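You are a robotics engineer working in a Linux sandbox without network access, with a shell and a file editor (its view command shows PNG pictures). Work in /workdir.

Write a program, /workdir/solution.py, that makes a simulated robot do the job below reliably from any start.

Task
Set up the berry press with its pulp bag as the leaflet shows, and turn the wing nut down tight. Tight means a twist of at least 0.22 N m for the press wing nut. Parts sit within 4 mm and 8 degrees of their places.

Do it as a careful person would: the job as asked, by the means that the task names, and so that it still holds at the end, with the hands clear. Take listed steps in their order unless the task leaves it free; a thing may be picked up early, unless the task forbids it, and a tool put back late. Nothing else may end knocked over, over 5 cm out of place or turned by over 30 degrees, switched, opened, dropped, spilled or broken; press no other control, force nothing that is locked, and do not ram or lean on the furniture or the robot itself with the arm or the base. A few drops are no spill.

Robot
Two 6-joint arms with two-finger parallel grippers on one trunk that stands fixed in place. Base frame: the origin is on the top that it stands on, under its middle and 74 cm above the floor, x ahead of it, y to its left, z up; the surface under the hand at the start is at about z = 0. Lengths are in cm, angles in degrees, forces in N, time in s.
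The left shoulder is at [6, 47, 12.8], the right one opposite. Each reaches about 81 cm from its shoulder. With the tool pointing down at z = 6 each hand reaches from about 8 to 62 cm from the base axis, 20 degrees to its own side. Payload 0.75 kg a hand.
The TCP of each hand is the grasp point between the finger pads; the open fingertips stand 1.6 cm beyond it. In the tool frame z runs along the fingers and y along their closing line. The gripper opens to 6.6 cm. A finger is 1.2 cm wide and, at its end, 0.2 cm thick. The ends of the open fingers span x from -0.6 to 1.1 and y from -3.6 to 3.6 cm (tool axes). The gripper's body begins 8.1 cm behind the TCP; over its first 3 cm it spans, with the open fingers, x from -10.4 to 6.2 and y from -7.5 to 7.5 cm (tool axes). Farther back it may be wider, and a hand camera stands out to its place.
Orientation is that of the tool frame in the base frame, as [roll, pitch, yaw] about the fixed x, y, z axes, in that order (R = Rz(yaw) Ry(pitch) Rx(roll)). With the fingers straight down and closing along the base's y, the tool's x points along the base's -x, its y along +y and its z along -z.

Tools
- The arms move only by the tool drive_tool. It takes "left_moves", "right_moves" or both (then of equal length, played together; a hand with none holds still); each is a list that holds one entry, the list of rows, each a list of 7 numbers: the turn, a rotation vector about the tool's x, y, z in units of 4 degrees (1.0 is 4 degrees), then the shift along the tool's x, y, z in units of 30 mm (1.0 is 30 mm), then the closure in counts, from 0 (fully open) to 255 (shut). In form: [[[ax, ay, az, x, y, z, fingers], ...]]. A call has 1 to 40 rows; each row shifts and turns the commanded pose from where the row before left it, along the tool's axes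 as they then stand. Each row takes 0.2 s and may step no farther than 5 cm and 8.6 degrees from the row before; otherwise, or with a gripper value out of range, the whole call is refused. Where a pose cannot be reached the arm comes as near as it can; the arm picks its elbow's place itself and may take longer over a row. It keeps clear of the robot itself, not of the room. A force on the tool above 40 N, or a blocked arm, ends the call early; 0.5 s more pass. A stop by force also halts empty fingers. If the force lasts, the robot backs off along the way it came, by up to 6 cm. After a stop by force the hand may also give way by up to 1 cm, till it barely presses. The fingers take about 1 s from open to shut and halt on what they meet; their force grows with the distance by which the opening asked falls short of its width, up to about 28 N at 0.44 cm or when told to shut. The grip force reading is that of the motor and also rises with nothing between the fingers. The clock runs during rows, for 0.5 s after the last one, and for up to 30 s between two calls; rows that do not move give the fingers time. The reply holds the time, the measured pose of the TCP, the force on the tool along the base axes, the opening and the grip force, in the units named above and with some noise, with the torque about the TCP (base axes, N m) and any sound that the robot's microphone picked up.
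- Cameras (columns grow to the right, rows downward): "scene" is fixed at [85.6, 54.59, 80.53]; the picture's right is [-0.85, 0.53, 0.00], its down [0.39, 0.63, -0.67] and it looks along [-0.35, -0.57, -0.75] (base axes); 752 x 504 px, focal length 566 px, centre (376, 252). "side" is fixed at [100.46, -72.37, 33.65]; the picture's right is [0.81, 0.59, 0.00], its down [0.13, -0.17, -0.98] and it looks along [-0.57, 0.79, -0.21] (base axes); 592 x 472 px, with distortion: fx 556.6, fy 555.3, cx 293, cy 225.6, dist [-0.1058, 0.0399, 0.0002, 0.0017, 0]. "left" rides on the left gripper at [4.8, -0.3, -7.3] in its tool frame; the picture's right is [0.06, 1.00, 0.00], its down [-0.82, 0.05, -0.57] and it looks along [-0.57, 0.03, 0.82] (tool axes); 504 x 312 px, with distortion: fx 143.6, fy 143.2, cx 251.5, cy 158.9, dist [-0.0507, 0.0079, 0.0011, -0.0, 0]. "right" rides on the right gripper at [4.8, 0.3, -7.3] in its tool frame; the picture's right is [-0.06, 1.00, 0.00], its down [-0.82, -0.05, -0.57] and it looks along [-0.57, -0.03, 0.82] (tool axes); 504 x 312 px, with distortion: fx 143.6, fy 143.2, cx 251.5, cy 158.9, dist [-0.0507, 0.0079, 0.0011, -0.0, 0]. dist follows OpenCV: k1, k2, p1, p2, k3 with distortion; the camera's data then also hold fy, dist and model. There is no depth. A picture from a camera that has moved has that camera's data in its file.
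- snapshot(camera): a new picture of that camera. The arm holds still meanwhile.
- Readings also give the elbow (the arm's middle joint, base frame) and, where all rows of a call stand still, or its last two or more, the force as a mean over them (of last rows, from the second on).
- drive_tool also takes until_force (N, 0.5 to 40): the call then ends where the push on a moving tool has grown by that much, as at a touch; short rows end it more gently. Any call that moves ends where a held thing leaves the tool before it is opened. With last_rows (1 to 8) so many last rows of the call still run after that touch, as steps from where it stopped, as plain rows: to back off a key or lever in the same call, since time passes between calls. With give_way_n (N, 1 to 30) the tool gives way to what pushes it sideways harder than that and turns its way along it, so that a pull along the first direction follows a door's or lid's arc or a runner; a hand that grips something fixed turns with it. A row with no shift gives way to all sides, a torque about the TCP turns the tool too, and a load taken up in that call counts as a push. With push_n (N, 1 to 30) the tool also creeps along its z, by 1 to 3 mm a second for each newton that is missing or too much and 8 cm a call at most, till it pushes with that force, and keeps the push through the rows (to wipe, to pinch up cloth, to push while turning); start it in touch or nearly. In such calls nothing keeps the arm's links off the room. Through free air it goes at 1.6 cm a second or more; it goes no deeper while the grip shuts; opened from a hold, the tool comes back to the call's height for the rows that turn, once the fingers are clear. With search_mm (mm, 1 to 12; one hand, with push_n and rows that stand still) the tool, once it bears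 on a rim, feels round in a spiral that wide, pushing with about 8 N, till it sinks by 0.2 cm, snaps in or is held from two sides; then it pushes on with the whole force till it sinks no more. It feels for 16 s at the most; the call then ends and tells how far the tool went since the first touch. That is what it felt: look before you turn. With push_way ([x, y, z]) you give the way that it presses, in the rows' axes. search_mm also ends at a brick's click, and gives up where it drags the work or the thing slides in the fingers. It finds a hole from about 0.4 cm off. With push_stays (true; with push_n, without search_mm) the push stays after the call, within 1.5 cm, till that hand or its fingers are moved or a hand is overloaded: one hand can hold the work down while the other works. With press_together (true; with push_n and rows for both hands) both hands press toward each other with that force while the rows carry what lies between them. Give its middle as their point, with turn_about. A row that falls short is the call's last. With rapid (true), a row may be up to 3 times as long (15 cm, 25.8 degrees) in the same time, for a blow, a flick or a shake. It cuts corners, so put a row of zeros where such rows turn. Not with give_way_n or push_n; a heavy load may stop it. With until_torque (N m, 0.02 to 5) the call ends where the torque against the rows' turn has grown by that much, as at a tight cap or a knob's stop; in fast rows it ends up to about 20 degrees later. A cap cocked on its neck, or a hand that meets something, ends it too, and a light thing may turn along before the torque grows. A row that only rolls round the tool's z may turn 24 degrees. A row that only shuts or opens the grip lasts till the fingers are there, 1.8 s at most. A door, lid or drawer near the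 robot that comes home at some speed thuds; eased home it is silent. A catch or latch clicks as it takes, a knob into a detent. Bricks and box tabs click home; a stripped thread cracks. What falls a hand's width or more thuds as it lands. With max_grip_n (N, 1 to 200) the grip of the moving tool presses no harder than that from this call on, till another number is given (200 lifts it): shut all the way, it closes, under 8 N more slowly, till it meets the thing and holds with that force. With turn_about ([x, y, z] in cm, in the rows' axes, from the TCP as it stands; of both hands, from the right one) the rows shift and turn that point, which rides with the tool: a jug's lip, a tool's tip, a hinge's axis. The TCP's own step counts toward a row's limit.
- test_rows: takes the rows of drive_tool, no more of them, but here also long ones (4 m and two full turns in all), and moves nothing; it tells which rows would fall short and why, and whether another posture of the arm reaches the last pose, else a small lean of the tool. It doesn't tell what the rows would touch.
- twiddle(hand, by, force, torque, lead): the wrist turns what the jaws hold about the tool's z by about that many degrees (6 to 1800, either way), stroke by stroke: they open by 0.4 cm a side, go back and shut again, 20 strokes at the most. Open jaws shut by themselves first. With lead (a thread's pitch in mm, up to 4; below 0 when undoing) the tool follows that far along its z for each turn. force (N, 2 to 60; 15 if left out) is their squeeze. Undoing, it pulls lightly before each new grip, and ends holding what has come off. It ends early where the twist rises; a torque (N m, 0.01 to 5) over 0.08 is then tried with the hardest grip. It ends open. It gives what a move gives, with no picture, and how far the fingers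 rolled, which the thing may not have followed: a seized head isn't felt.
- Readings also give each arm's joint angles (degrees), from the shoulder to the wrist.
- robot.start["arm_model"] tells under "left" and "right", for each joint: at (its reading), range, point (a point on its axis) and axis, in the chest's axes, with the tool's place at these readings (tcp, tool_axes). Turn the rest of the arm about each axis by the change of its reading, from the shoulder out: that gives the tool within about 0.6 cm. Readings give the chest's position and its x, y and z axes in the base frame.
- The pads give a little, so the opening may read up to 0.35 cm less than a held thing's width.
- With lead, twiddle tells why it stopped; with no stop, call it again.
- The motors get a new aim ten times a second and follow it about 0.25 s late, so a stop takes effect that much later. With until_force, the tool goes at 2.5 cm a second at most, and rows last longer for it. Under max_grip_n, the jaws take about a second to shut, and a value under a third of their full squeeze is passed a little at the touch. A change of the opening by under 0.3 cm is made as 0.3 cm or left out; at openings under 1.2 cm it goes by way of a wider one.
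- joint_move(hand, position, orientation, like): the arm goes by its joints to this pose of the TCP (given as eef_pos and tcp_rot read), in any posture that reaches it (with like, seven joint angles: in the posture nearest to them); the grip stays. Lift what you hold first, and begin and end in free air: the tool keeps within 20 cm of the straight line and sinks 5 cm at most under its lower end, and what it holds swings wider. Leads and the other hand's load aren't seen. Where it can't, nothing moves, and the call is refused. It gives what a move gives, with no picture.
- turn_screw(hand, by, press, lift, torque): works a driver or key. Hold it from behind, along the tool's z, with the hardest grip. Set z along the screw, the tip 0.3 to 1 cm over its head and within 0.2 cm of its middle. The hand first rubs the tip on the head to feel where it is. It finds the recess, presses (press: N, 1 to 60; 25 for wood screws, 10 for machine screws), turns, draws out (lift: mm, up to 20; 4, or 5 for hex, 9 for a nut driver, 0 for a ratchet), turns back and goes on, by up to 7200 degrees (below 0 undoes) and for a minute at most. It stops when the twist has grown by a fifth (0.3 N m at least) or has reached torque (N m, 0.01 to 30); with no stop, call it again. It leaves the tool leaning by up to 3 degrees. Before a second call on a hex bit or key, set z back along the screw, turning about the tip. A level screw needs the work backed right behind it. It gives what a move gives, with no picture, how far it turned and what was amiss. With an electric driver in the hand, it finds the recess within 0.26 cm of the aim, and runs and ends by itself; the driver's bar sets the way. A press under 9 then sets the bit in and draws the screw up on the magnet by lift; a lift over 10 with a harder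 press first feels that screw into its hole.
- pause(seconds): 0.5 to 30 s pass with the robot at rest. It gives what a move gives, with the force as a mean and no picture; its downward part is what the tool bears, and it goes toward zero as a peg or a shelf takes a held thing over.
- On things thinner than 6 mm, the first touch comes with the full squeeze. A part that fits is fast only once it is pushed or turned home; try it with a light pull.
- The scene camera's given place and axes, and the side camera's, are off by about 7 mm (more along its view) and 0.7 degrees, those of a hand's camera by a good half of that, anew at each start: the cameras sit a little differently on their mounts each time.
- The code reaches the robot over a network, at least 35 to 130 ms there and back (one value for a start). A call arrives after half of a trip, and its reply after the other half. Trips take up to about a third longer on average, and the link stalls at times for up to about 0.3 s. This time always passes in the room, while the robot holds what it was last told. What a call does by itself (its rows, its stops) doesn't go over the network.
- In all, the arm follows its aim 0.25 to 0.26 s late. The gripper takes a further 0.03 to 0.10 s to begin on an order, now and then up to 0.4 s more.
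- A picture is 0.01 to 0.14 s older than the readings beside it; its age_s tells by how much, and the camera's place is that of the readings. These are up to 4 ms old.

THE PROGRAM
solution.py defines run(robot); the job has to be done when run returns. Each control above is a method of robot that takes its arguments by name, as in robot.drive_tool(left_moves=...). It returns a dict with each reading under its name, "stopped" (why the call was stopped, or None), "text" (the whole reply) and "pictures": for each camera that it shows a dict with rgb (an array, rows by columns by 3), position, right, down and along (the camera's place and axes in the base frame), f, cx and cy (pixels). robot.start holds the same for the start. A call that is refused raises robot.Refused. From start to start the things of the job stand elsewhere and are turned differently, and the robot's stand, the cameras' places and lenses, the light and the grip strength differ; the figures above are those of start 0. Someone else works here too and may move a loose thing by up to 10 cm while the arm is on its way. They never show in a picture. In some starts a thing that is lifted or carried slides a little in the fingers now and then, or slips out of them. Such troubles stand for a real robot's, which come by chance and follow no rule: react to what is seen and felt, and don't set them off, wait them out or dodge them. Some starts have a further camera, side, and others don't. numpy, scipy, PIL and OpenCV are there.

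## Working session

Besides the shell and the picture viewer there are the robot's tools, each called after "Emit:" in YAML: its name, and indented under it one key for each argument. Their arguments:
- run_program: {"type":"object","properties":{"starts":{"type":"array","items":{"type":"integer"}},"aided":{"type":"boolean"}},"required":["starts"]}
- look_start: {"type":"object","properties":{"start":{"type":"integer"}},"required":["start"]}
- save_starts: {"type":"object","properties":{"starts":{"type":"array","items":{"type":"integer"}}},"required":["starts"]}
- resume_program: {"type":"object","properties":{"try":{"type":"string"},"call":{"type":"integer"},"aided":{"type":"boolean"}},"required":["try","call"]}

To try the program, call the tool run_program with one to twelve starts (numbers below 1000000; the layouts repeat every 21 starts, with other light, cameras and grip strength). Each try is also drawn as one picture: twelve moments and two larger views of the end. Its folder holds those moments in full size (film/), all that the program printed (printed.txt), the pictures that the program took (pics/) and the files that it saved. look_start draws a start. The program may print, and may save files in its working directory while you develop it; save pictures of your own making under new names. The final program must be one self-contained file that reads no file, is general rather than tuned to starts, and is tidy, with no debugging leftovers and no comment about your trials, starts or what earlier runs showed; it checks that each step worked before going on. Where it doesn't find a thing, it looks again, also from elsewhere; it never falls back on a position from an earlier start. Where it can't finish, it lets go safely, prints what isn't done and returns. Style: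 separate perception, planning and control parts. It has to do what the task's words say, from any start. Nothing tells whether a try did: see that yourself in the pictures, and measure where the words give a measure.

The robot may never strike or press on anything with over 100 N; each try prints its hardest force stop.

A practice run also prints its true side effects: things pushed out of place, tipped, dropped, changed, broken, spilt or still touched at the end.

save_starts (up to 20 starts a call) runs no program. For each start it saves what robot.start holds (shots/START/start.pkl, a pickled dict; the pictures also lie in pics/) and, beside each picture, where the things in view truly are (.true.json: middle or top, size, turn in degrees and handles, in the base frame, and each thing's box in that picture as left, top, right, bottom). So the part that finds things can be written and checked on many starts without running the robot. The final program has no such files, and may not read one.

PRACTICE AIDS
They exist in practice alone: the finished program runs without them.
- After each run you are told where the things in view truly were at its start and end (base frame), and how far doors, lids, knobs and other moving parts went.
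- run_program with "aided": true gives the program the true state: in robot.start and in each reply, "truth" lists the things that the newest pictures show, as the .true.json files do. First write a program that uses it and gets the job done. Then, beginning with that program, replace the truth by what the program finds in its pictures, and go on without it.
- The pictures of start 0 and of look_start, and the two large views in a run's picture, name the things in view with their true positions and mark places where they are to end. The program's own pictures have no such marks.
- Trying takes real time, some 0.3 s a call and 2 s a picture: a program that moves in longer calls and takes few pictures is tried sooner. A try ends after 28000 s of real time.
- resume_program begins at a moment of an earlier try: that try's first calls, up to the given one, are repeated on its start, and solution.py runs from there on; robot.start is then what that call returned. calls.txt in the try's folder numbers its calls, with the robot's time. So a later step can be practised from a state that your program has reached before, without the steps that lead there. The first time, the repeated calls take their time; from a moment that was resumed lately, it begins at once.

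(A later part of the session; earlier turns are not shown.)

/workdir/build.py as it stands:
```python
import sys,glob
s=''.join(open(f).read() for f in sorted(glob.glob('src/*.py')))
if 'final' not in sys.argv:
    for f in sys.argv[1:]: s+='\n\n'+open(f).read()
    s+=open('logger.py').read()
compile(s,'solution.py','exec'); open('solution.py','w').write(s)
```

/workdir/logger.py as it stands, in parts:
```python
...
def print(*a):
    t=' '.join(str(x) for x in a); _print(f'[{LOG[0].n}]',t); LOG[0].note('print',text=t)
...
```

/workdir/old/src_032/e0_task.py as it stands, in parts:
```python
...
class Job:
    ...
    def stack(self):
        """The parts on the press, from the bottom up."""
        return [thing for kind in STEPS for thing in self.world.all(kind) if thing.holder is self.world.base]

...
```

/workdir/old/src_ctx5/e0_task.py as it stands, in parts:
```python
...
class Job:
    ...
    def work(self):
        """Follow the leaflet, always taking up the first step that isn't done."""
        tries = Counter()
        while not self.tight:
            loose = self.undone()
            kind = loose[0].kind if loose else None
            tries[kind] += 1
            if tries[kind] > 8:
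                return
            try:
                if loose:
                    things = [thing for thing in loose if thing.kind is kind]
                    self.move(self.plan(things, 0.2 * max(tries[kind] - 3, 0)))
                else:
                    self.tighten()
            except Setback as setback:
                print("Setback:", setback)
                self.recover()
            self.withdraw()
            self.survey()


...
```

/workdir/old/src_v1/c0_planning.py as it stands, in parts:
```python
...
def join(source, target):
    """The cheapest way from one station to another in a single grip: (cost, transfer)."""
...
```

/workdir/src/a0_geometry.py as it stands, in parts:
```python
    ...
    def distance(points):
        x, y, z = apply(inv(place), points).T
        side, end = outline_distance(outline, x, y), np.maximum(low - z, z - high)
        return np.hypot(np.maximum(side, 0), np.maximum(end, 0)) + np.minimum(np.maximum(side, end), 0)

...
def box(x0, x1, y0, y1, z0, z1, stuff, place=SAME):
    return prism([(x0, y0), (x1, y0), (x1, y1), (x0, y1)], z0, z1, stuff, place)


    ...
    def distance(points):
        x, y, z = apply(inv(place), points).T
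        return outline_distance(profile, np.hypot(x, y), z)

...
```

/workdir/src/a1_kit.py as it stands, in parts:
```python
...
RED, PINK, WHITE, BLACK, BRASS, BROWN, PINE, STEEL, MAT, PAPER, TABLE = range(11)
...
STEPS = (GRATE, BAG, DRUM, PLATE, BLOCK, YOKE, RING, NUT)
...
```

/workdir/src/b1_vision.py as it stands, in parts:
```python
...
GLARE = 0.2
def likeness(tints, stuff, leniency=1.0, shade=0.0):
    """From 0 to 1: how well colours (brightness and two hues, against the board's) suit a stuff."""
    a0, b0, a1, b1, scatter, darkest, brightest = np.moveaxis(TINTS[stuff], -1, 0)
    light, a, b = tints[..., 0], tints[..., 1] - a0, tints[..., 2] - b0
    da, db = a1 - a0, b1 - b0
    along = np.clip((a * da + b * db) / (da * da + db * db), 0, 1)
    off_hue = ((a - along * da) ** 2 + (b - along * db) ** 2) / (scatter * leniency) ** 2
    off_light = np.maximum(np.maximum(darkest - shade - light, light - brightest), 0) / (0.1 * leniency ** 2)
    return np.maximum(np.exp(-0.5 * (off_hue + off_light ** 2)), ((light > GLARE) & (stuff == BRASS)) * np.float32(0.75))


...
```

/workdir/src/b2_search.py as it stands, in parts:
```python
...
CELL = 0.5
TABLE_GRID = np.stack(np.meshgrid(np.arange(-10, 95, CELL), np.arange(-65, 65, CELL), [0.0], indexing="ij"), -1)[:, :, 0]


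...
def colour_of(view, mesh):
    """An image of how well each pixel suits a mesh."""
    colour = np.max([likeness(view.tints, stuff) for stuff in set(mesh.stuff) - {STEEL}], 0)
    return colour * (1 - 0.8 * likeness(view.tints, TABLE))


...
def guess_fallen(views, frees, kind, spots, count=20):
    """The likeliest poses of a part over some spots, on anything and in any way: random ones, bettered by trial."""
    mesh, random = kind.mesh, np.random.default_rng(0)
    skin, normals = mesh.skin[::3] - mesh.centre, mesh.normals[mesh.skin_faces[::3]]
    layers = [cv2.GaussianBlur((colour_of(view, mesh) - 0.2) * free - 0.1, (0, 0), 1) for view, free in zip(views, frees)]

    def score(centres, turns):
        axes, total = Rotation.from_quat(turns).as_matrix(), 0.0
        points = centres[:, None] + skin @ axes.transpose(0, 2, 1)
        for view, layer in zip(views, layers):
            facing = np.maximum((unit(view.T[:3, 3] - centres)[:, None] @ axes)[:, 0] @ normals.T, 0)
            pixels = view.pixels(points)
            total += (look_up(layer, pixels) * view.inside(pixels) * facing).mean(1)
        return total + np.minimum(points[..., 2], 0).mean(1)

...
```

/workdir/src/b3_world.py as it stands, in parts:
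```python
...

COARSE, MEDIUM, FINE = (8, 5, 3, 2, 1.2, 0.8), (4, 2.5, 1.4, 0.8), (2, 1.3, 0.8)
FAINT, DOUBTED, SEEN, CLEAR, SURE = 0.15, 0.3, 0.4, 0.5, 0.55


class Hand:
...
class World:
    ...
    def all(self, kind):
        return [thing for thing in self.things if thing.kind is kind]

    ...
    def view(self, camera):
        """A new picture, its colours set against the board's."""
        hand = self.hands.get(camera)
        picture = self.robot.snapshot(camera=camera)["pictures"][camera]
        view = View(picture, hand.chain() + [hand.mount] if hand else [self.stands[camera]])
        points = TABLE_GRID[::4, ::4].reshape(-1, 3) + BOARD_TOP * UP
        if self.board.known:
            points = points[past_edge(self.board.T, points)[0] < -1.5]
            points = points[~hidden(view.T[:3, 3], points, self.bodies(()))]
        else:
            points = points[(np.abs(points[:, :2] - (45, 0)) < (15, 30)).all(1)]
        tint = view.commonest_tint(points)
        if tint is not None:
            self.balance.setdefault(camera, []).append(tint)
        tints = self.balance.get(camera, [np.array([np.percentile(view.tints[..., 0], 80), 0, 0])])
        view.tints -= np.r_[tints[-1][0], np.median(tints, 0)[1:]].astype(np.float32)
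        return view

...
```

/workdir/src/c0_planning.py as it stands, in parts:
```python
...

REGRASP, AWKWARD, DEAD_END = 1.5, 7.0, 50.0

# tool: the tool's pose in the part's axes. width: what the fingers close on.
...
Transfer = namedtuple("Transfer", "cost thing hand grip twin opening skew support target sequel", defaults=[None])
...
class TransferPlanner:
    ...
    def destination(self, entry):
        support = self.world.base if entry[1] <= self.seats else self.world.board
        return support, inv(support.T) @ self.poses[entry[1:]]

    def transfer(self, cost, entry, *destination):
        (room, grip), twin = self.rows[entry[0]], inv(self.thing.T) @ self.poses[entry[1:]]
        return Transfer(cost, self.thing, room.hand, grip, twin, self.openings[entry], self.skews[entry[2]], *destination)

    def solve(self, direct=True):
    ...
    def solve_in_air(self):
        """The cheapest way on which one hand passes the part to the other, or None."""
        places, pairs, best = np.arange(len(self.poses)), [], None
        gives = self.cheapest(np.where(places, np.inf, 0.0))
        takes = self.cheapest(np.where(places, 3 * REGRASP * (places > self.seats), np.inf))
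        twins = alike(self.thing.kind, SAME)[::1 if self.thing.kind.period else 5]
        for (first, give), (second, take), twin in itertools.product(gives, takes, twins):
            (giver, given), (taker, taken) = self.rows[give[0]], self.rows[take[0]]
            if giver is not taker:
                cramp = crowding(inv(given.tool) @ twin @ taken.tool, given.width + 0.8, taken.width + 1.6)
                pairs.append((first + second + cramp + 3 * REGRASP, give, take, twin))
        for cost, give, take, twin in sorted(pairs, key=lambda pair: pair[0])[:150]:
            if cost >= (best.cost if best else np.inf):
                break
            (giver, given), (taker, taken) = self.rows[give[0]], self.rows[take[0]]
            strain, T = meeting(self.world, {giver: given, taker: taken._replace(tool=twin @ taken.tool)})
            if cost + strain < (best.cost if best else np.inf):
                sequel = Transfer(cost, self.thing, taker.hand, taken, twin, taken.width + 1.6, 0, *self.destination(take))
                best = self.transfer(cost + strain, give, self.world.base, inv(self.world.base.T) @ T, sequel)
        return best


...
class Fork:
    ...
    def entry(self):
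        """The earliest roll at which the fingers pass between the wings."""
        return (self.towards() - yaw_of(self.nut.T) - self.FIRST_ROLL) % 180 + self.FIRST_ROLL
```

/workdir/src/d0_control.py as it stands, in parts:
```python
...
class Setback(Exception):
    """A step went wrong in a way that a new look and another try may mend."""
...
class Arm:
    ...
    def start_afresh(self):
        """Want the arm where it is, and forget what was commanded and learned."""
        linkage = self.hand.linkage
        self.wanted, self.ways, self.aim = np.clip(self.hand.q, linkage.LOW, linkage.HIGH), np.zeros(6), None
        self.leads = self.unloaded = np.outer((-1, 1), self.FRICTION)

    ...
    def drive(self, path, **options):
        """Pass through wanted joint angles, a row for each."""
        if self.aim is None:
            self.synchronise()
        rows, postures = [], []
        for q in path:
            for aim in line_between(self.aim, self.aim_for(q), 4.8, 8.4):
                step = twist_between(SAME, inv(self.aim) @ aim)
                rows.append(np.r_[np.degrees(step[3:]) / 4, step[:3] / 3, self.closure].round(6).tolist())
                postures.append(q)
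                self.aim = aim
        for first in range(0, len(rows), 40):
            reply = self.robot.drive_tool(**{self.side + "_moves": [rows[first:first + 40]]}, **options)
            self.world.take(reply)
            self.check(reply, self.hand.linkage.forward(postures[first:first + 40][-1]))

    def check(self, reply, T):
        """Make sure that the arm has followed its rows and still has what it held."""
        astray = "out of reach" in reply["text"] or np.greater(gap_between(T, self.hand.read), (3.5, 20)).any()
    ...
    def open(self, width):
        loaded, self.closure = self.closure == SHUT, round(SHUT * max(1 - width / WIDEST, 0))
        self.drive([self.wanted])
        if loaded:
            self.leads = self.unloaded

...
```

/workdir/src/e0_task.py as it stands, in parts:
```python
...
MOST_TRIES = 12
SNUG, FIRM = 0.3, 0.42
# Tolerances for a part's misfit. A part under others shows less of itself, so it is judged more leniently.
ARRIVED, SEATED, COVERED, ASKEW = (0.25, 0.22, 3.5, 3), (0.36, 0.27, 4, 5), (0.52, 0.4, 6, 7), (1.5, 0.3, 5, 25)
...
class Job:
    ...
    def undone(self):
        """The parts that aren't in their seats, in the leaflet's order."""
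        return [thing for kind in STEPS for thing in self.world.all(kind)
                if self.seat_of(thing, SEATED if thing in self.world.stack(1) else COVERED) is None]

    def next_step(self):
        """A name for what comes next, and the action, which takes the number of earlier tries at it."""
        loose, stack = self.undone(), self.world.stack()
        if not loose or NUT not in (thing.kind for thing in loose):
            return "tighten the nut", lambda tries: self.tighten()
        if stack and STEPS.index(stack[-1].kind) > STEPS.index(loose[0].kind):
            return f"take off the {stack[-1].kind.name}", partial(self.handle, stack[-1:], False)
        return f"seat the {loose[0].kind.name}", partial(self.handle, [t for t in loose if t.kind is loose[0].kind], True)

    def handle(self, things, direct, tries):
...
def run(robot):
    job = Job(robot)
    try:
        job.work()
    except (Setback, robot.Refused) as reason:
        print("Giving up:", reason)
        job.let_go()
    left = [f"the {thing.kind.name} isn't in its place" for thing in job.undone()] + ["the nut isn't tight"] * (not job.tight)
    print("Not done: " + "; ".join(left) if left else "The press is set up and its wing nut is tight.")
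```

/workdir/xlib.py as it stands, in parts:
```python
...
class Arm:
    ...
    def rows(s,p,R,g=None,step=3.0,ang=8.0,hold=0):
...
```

View /workdir/runs/040_start108/film.png

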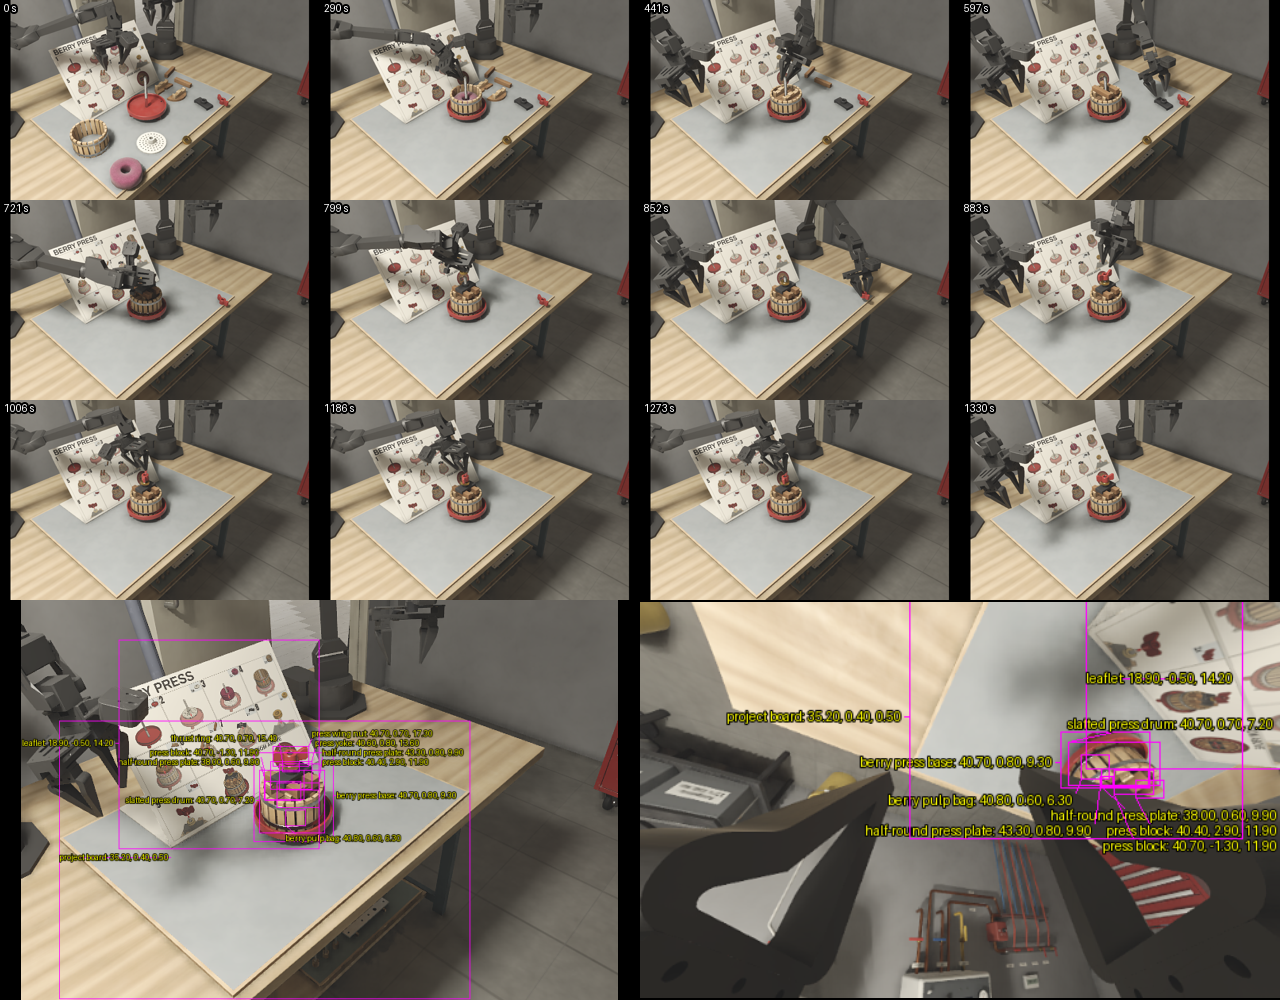

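```bash
cd /workdir && export OMP_NUM_THREADS=1 OPENBLAS_NUM_THREADS=1 && python tl.py 040_start108 712 775 ring | cut -c1-200; python tl.py 040_start117 515 545 yoke | cut -c1-220
```

```text
712 r [41.22 -0.06 14.65] lag [ 0.09 -0.19 -0.22] F [-12  -9  -1] w 3.04
713 r [41.33 -0.   14.82] lag [ 0.19 -0.13 -0.04] F [-8 -8 -4] w 3.04
714 r [41.33  0.   14.83] lag [ 0.19 -0.13 -0.03] F [-7 -8 -4] w 3.04
715 r [41.39  0.01 14.84] lag [ 0.24 -0.12 -0.03] F [12  4 -2] w 3.04
716 r [41.34 -0.02 14.89] lag [ 0.2  -0.15  0.02] F [16  8 -3] w 3.04
717 r [41.33 -0.02 14.89] lag [ 0.19 -0.14  0.02] F [15  7 -1] w 3.04
718 r [41.3  -0.03 14.9 ] lag [ 0.16 -0.16  0.03] F [ 5  1 -2] w 3.04
719 r [41.31 -0.02 14.89] lag [ 0.17 -0.15  0.02] F [ 7  2 -1] w 3.04
720 r [41.3  -0.02 14.88] lag [ 0.16 -0.15  0.01] F [-2 -4 -1] w 3.04
721 r [41.3  -0.02 14.88] lag [ 0.16 -0.15  0.01] F [ 1 -3  0] w 3.04
722 r [41.31 -0.02 14.88] lag [ 0.17 -0.15  0.02] F [-3 -6 -1] w 3.04
725 LOOK ['right', 'scene', 'side']  ring 0.6 [41.31 -0.11 14.86] tilt 0.7 err [ -0.59   0.99  -0.74   0.   -25.32]
726 r [41.46 -0.08 15.  ] lag [ 0.2  -0.33 -0.35] F [-11 -12  -2] w 3.04
727 r [41.53 -0.04 15.17] lag [ 0.27 -0.29 -0.18] F [ -8 -12  -4] w 3.04
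728 r [41.67  0.12 15.55] lag [ 0.4  -0.15  0.2 ] F [-7 -9 -4] w 3.04
729 r [41.7   0.15 15.66] lag [ 0.43 -0.13  0.29] F [ 4 -1  2] w 3.04
730 r [41.61  0.05 15.29] lag [ 0.35 -0.23 -0.07] F [7 0 4] w 3.04
731 r [41.65  0.07 15.27] lag [ 0.03  0.02 -0.02] F [4 2 0] w 3.04
731 # Setback: the right hand is blocked
731 # recover
732 r [41.23  0.38 19.15] lag [-0.41  0.32 -0.06] F [ 0  0 -8] w 3.04
735 LOOK ['right', 'scene', 'side']  ring 0.57 [41.24  0.36 19.18] tilt 1.2 err [ -0.57   0.86  -0.72   0.   -24.78]
735 # carry ring right cost 3.0 skew 0 board lean 66
736 r [ 60.27 -30.2    4.59] lag [-0.25  0.35 -0.22] F [2 0 3] w 3.04
739 LOOK ['right', 'scene', 'side']  ring 0.57 [ 60.37 -31.71   5.56] tilt 28.4 err [ 0.08 -0.93  0.2   0.    1.4 ]
741 r [40.41  0.51 19.18] lag [-0.57  0.44  0.07] F [15 14  4] w 3.04
744 LOOK ['right', 'scene', 'side']  ring 0.51 [40.39  0.46 19.06] tilt 3.0 err [ 0.39 -0.46 -0.04  0.    0.96]
744 # lower ring right cost 0.3 skew 0 base lean 38
745 r [40.7   0.59 18.67] lag [-0.44  0.44  0.15] F [-13 -13  -7] w 3.04
746 r [40.91  0.54 18.55] lag [-0.22  0.39  0.03] F [-1  0  1] w 3.04
747 r [40.9   0.4  18.42] lag [-0.23  0.26 -0.1 ] F [8 7 4] w 3.04
748 r [40.97  0.22 18.21] lag [-0.16  0.08 -0.31] F [10 12  1] w 3.04
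749 r [40.87  0.22 18.5 ] lag [-0.25  0.08 -0.02] F [ 2  2 -4] w 3.04
750 r [41.    0.26 18.76] lag [-0.13  0.11  0.24] F [-5 -3 -5] w 3.04
751 r [41.11  0.26 18.83] lag [-0.02  0.12  0.31] F [-5 -4  0] w 3.04
752 r [40.95  0.21 18.45] lag [-0.17  0.06 -0.07] F [2 3 3] w 3.04
755 LOOK ['right', 'scene', 'side']  ring 0.52 [40.95  0.19 18.45] tilt 0.1 err [ 0.45 -0.51  0.05  0.   -0.9 ]
756 r [41.03  0.21 17.89] lag [-0.09  0.07 -0.32] F [9 8 3] w 3.04
757 r [41.12  0.23 18.73] lag [-0.01  0.08  0.51] F [12 13  2] w 3.04
758 r [40.96  0.08 18.34] lag [-0.18 -0.07  0.12] F [1 2 4] w 3.04
759 r [41.01  0.08 18.11] lag [-0.12 -0.06 -0.11] F [-12 -12  -5] w 3.04
760 r [41.09  0.16 18.2 ] lag [-0.04  0.02 -0.02] F [-14 -12  -6] w 3.04
761 r [41.08  0.18 17.82] lag [-0.04  0.03 -0.13] F [3 3 4] w 3.04
762 r [41.14  0.12 17.58] lag [ 0.02 -0.02 -0.12] F [2 2 4] w 3.04
763 r [41.14  0.17 17.13] lag [ 0.02  0.02 -0.32] F [6 6 4] w 3.04
764 r [41.16  0.17 16.94] lag [0.03 0.02 0.19] F [5 4 3] w 3.04
765 r [41.14  0.18 16.34] lag [0.01 0.03 0.09] F [8 8 3] w 3.04
766 r [41.17  0.19 15.81] lag [0.04 0.04 0.17] F [4 5 3] w 3.04
767 r [41.17  0.19 15.78] lag [0.04 0.04 0.39] F [6 5 5] w 3.04
768 r [41.05  0.22 15.27] lag [-0.07  0.07  0.14] F [8 9 3] w 3.04
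769 r [41.13  0.19 15.18] lag [0.   0.04 0.29] F [5 4 2] w 3.04
770 r [41.18  0.2  14.92] lag [0.05 0.05 0.28] F [6 6 3] w 3.04
771 r [41.15  0.22 15.25] lag [0.02 0.07 0.38] F [ -9 -10  -6] w 3.04
772 r [41.22  0.23 14.88] lag [0.1  0.09 0.01] F [-2 -1  2] w 3.04
773 r [41.22  0.23 14.88] lag [0.1  0.09 0.01] F [12 12  5] w 3.04
774 r [41.17  0.17 14.86] lag [ 0.05  0.03 -0.01] F [12 13  2] w 3.04
515 r [ 41.73 -33.19  26.  ] lag [-0.18  0.13  0.04] F [5 3 2] w 6.59
519 LOOK ['scene', 'side', 'left', 'right']  yoke 0.72 [60.04 -2.98  0.88] tilt 0.5 err [ 0.13 -0.19 -0.08 -0.55  0.51]
519 # grasp yoke right cost 4.0 skew 0 board lean 45
520 r [ 41.58 -33.29  25.97] lag [-0.22  0.03  0.03] F [ 2  1 -1] w 4.3
521 r [58.72 -5.78  6.52] lag [0.04 0.07 0.19] F [-14  -9   1] w 4.3
524 LOOK ['right', 'scene', 'side']  yoke 0.19 [60.04 -2.97  0.88] tilt 0.5 err [ 2.34  5.62 -0.08 -0.55  0.51]
524 #  find yoke True was 0.19 moved 0.0 [  0.3 -17.   -0.1] tilt 1
524 #     match 0.19 err 0.2 true tilt 0 z 2.2
525 r [59.42 -4.18  4.74] lag [0.02 0.09 0.19] F [-14  -9   1] w 4.3
526 r [59.44 -4.09  4.79] lag [0.04 0.18 0.26] F [-1  0  4] w 4.3
527 r [59.37 -4.2   4.58] lag [-0.04  0.06  0.05] F [2 0 2] w 4.3
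528 LOOK ['right']  yoke 0.09 [60.05 -2.97  0.88] tilt 0.5
529 r [59.99 -3.1   3.21] lag [-0.05 -0.12  0.06] F [-14 -10   2] w 4.3
530 r [60.1  -2.89  3.21] lag [0.06 0.1  0.07] F [-3 -2  2] w 4.3
531 r [60.03 -2.89  3.08] lag [-0.01  0.09 -0.05] F [6 4 1] w 4.3
532 # Setback: the right hand is empty
532 # recover
533 r [59.91 -2.98  2.85] lag [-0.13  0.01 -0.29] F [5 3 1] w 0.61
534 r [59.87 -3.06  2.81] lag [-0.04 -0.09 -0.54] F [14  8 -4] w 0.61
535 r [59.07 -4.19  6.3 ] lag [-0.13  0.21 -0.4 ] F [17 11 -4] w 0.61
536 r [ 41.72 -33.16  25.82] lag [-0.18  0.17 -0.14] F [8 4 2] w 0.61
537 r [ 41.66 -33.34  25.91] lag [-0.25 -0.01 -0.05] F [6 3 3] w 6.59
541 LOOK ['scene', 'side', 'left', 'right']  yoke 0.25 [60.05 -2.97  0.88] tilt 0.5 err [ 2.34  5.62 -0.08 -0.54  0.51]
541 #  find yoke True was 0.25 moved 6.3 [ -5.6 -14.9  -0. ] tilt 0
541 #     match 0.75 err 0.3 true tilt 0 z 2.2
541 # grasp yoke right cost 2.0 skew 0 base lean 27
542 r [ 41.58 -33.32  25.91] lag [-0.25  0.01 -0.05] F [6 3 2] w 4.3
543 r [55.85 -9.11  7.06] lag [ 0.   -0.07 -0.1 ] F [-12 -12   0] w 4.3
```

```bash
cd /workdir && cat ed.py && cat > tmp/e.py <<'EOF'
import sys; sys.path.insert(0,'/workdir')
def sub(f,a,b):
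    s=open(f).read(); assert s.count(a)==1,(f,a,s.count(a)); open(f,'w').write(s.replace(a,b))
sub('src/b1_vision.py','''    return np.maximum(np.exp(-0.5 * (off_hue + off_light ** 2)), ((light > GLARE) & (stuff == BRASS)) * np.float32(0.75))
''','''    glint = ((light > GLARE) & (stuff == BRASS)) * np.float32(0.75)
    return np.maximum(np.exp(-0.5 * (off_hue + off_light ** 2)), glint)
''')
sub('src/b2_search.py','''TABLE_GRID = np.stack(np.meshgrid(np.arange(-10, 95, CELL), np.arange(-65, 65, CELL), [0.0], indexing="ij"), -1)[:, :, 0]
''','''TABLE_GRID = np.dstack(np.mgrid[-10:95:CELL, -65:65:CELL, 0:1])
''')
sub('src/b2_search.py','''    layers = [cv2.GaussianBlur((colour_of(view, mesh) - 0.2) * free - 0.1, (0, 0), 1) for view, free in zip(views, frees)]
''','''    layers = [cv2.GaussianBlur((colour_of(view, mesh) - 0.2) * free - 0.1, (0, 0), 1)
              for view, free in zip(views, frees)]
''')
sub('src/c0_planning.py','''        return Transfer(cost, self.thing, room.hand, grip, twin, self.openings[entry], self.skews[entry[2]], *destination)
''','''        opening, skew = self.openings[entry], self.skews[entry[2]]
        return Transfer(cost, self.thing, room.hand, grip, twin, opening, skew, *destination)
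''')
sub('src/c0_planning.py','''                sequel = Transfer(cost, self.thing, taker.hand, taken, twin, taken.width + 1.6, 0, *self.destination(take))
''','''                opening = taken.width + 1.6
                sequel = Transfer(cost, self.thing, taker.hand, taken, twin, opening, 0, *self.destination(take))
''')
sub('src/e0_task.py','''        if stack and STEPS.index(stack[-1].kind) > STEPS.index(loose[0].kind):
            return f"take off the {stack[-1].kind.name}", partial(self.handle, stack[-1:], False)
        return f"seat the {loose[0].kind.name}", partial(self.handle, [t for t in loose if t.kind is loose[0].kind], True)
''','''        kind = loose[0].kind
        if stack and STEPS.index(stack[-1].kind) > STEPS.index(kind):
            return f"take off the {stack[-1].kind.name}", partial(self.handle, stack[-1:], False)
        return f"seat the {kind.name}", partial(self.handle, [thing for thing in loose if thing.kind is kind], True)
''')
sub('src/e0_task.py','''    left = [f"the {thing.kind.name} isn't in its place" for thing in job.undone()] + ["the nut isn't tight"] * (not job.tight)
''','''    left = [f"the {thing.kind.name} isn't in its place" for thing in job.undone()]
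    if not job.tight:
        left.append("the nut isn't tight")
''')
EOF
python tmp/e.py && cat > unused.py <<'EOF'
import ast,glob,re,collections
s=''.join(open(f).read() for f in sorted(glob.glob('src/*.py'))); t=ast.parse(s)
loads=collections.Counter(n.id for n in ast.walk(t) if isinstance(n,ast.Name) and isinstance(n.ctx,ast.Load)); attrs=collections.Counter(n.attr for n in ast.walk(t) if isinstance(n,ast.Attribute) and isinstance(n.ctx,ast.Load))
for n in ast.walk(t):
    if isinstance(n,(ast.FunctionDef,ast.ClassDef)) and not loads[n.name] and not attrs[n.name] and n.name not in('__init__','run'): print('def',n.name)
    if isinstance(n,ast.Name) and isinstance(n.ctx,ast.Store) and not loads[n.id] and not attrs[n.id] and n.id!='_': print('name',n.id,n.lineno)
    if isinstance(n,ast.Attribute) and isinstance(n.ctx,ast.Store) and not attrs[n.attr]: print('attr',n.attr,n.lineno)
    if isinstance(n,ast.alias) and not loads[n.asname or n.name]: print('import',n.name)
    if isinstance(n,ast.FunctionDef):
        L={m.id for m in ast.walk(n) if isinstance(m,ast.Name) and isinstance(m.ctx,ast.Load)}
        for a in n.args.args:
            if a.arg not in L and a.arg!='self': print('arg',n.name,a.arg)
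        for m in ast.walk(n):
            if isinstance(m,ast.Name) and isinstance(m.ctx,ast.Store) and m.id not in L and m.id!='_': print('local',n.name,m.id)
print([ (i+1,len(l)) for i,l in enumerate(s.split('\n')) if len(l)>120], len(s.split('\n')))
EOF
python unused.py; python -c "
import numpy as np
CELL=.5
a=np.stack(np.meshgrid(np.arange(-10, 95, CELL), np.arange(-65, 65, CELL), [0.0], indexing='ij'), -1)[:, :, 0]; b=np.dstack(np.mgrid[-10:95:CELL, -65:65:CELL, 0:1]); print(a.shape,b.shape,abs(a-b).max(),b.dtype)"
```

```text
import glob,re
def _find(t):
    fs=[f for f in sorted(glob.glob('/workdir/src/*.py')) if t in open(f).read()]
    assert len(fs)==1,(len(fs),t)
    return fs[0]
def sub(a,b,n=1):
    f=_find(a); s=open(f).read(); assert n==0 or s.count(a)==n,(s.count(a),a); open(f,'w').write(s.replace(a,b))
def fn(head,text):
    """replace the def/class that starts with head (with its indentation) by text"""
    f=_find('\n'+head); s=open(f).read(); assert s.count('\n'+head)==1,head
    i=s.index('\n'+head)+1; ind=len(head)-len(head.lstrip()); lines=s[i:].split('\n'); k=1
    while k<len(lines) and (not lines[k].strip() or len(lines[k])-len(lines[k].lstrip())>ind): k+=1
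    while not lines[k-1].strip(): k-=1
    text=text.strip('\n'); rest='\n'.join(lines[k:])
    open(f,'w').write(s[:i]+(text+'\n'+rest if text else rest.lstrip('\n')))
def before(head,text):
    f=_find('\n'+head); s=open(f).read(); assert s.count('\n'+head)==1,head
    i=s.index('\n'+head)+1; open(f,'w').write(s[:i]+text.strip('\n')+('\n\n' if head[0]==' ' else '\n\n\n')+s[i:])
[] 2165
(210, 260, 3) (210, 260, 3) 0.0 float64
```

```bash
cd /workdir && cat > tmp/e.py <<'EOF'
import sys; sys.path.insert(0,'/workdir')
from ed import *
sub('''            reply = self.robot.drive_tool(**{self.side + "_moves": [rows[first:first + 40]]}, **options)
''','''            try:
                reply = self.robot.drive_tool(**{self.side + "_moves": [rows[first:first + 40]]}, **options)
            except self.robot.Refused as refusal:
                self.start_afresh()
                raise Setback(f"a move of the {self.side} arm was refused") from refusal
''')
sub('''    except (Setback, robot.Refused) as reason:
''','''    except Exception as reason:  # whatever ends the work, the hands have to let go and clear off
''')
sub('''            points = points[(np.abs(points[:, :2] - (45, 0)) < (15, 30)).all(1)]
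''','''            points = points[BETWEEN_THE_ARMS.distance(points) < 0]
''')
sub('''FAINT, DOUBTED, SEEN, CLEAR, SURE = 0.15, 0.3, 0.4, 0.5, 0.55
''','''FAINT, DOUBTED, SEEN, CLEAR, SURE = 0.15, 0.3, 0.4, 0.5, 0.55
BETWEEN_THE_ARMS = box(30, 60, -30, 30, -5, 5, MAT)
''')
sub('''COARSE, MEDIUM, FINE = (8, 5''','''# The blurs of a fit in pixels, from first to last, and grades of the match that it ends with.
COARSE, MEDIUM, FINE = (8, 5''')
sub('''SNUG, FIRM = 0.3, 0.42
''','''SNUG, FIRM = 0.3, 0.42  # N m: the least twist that counts as tight, and the twist aimed at
''')
sub('''REGRASP, AWKWARD, DEAD_END = 1.5, 7.0, 50.0
''','''# Costs: of a further grasp, of a way that is worth bettering, and of one that doesn't lead to a seat.
REGRASP, AWKWARD, DEAD_END = 1.5, 7.0, 50.0
''')
EOF
python tmp/e.py && python unused.py && python build.py
```

```text
[] 2172
```

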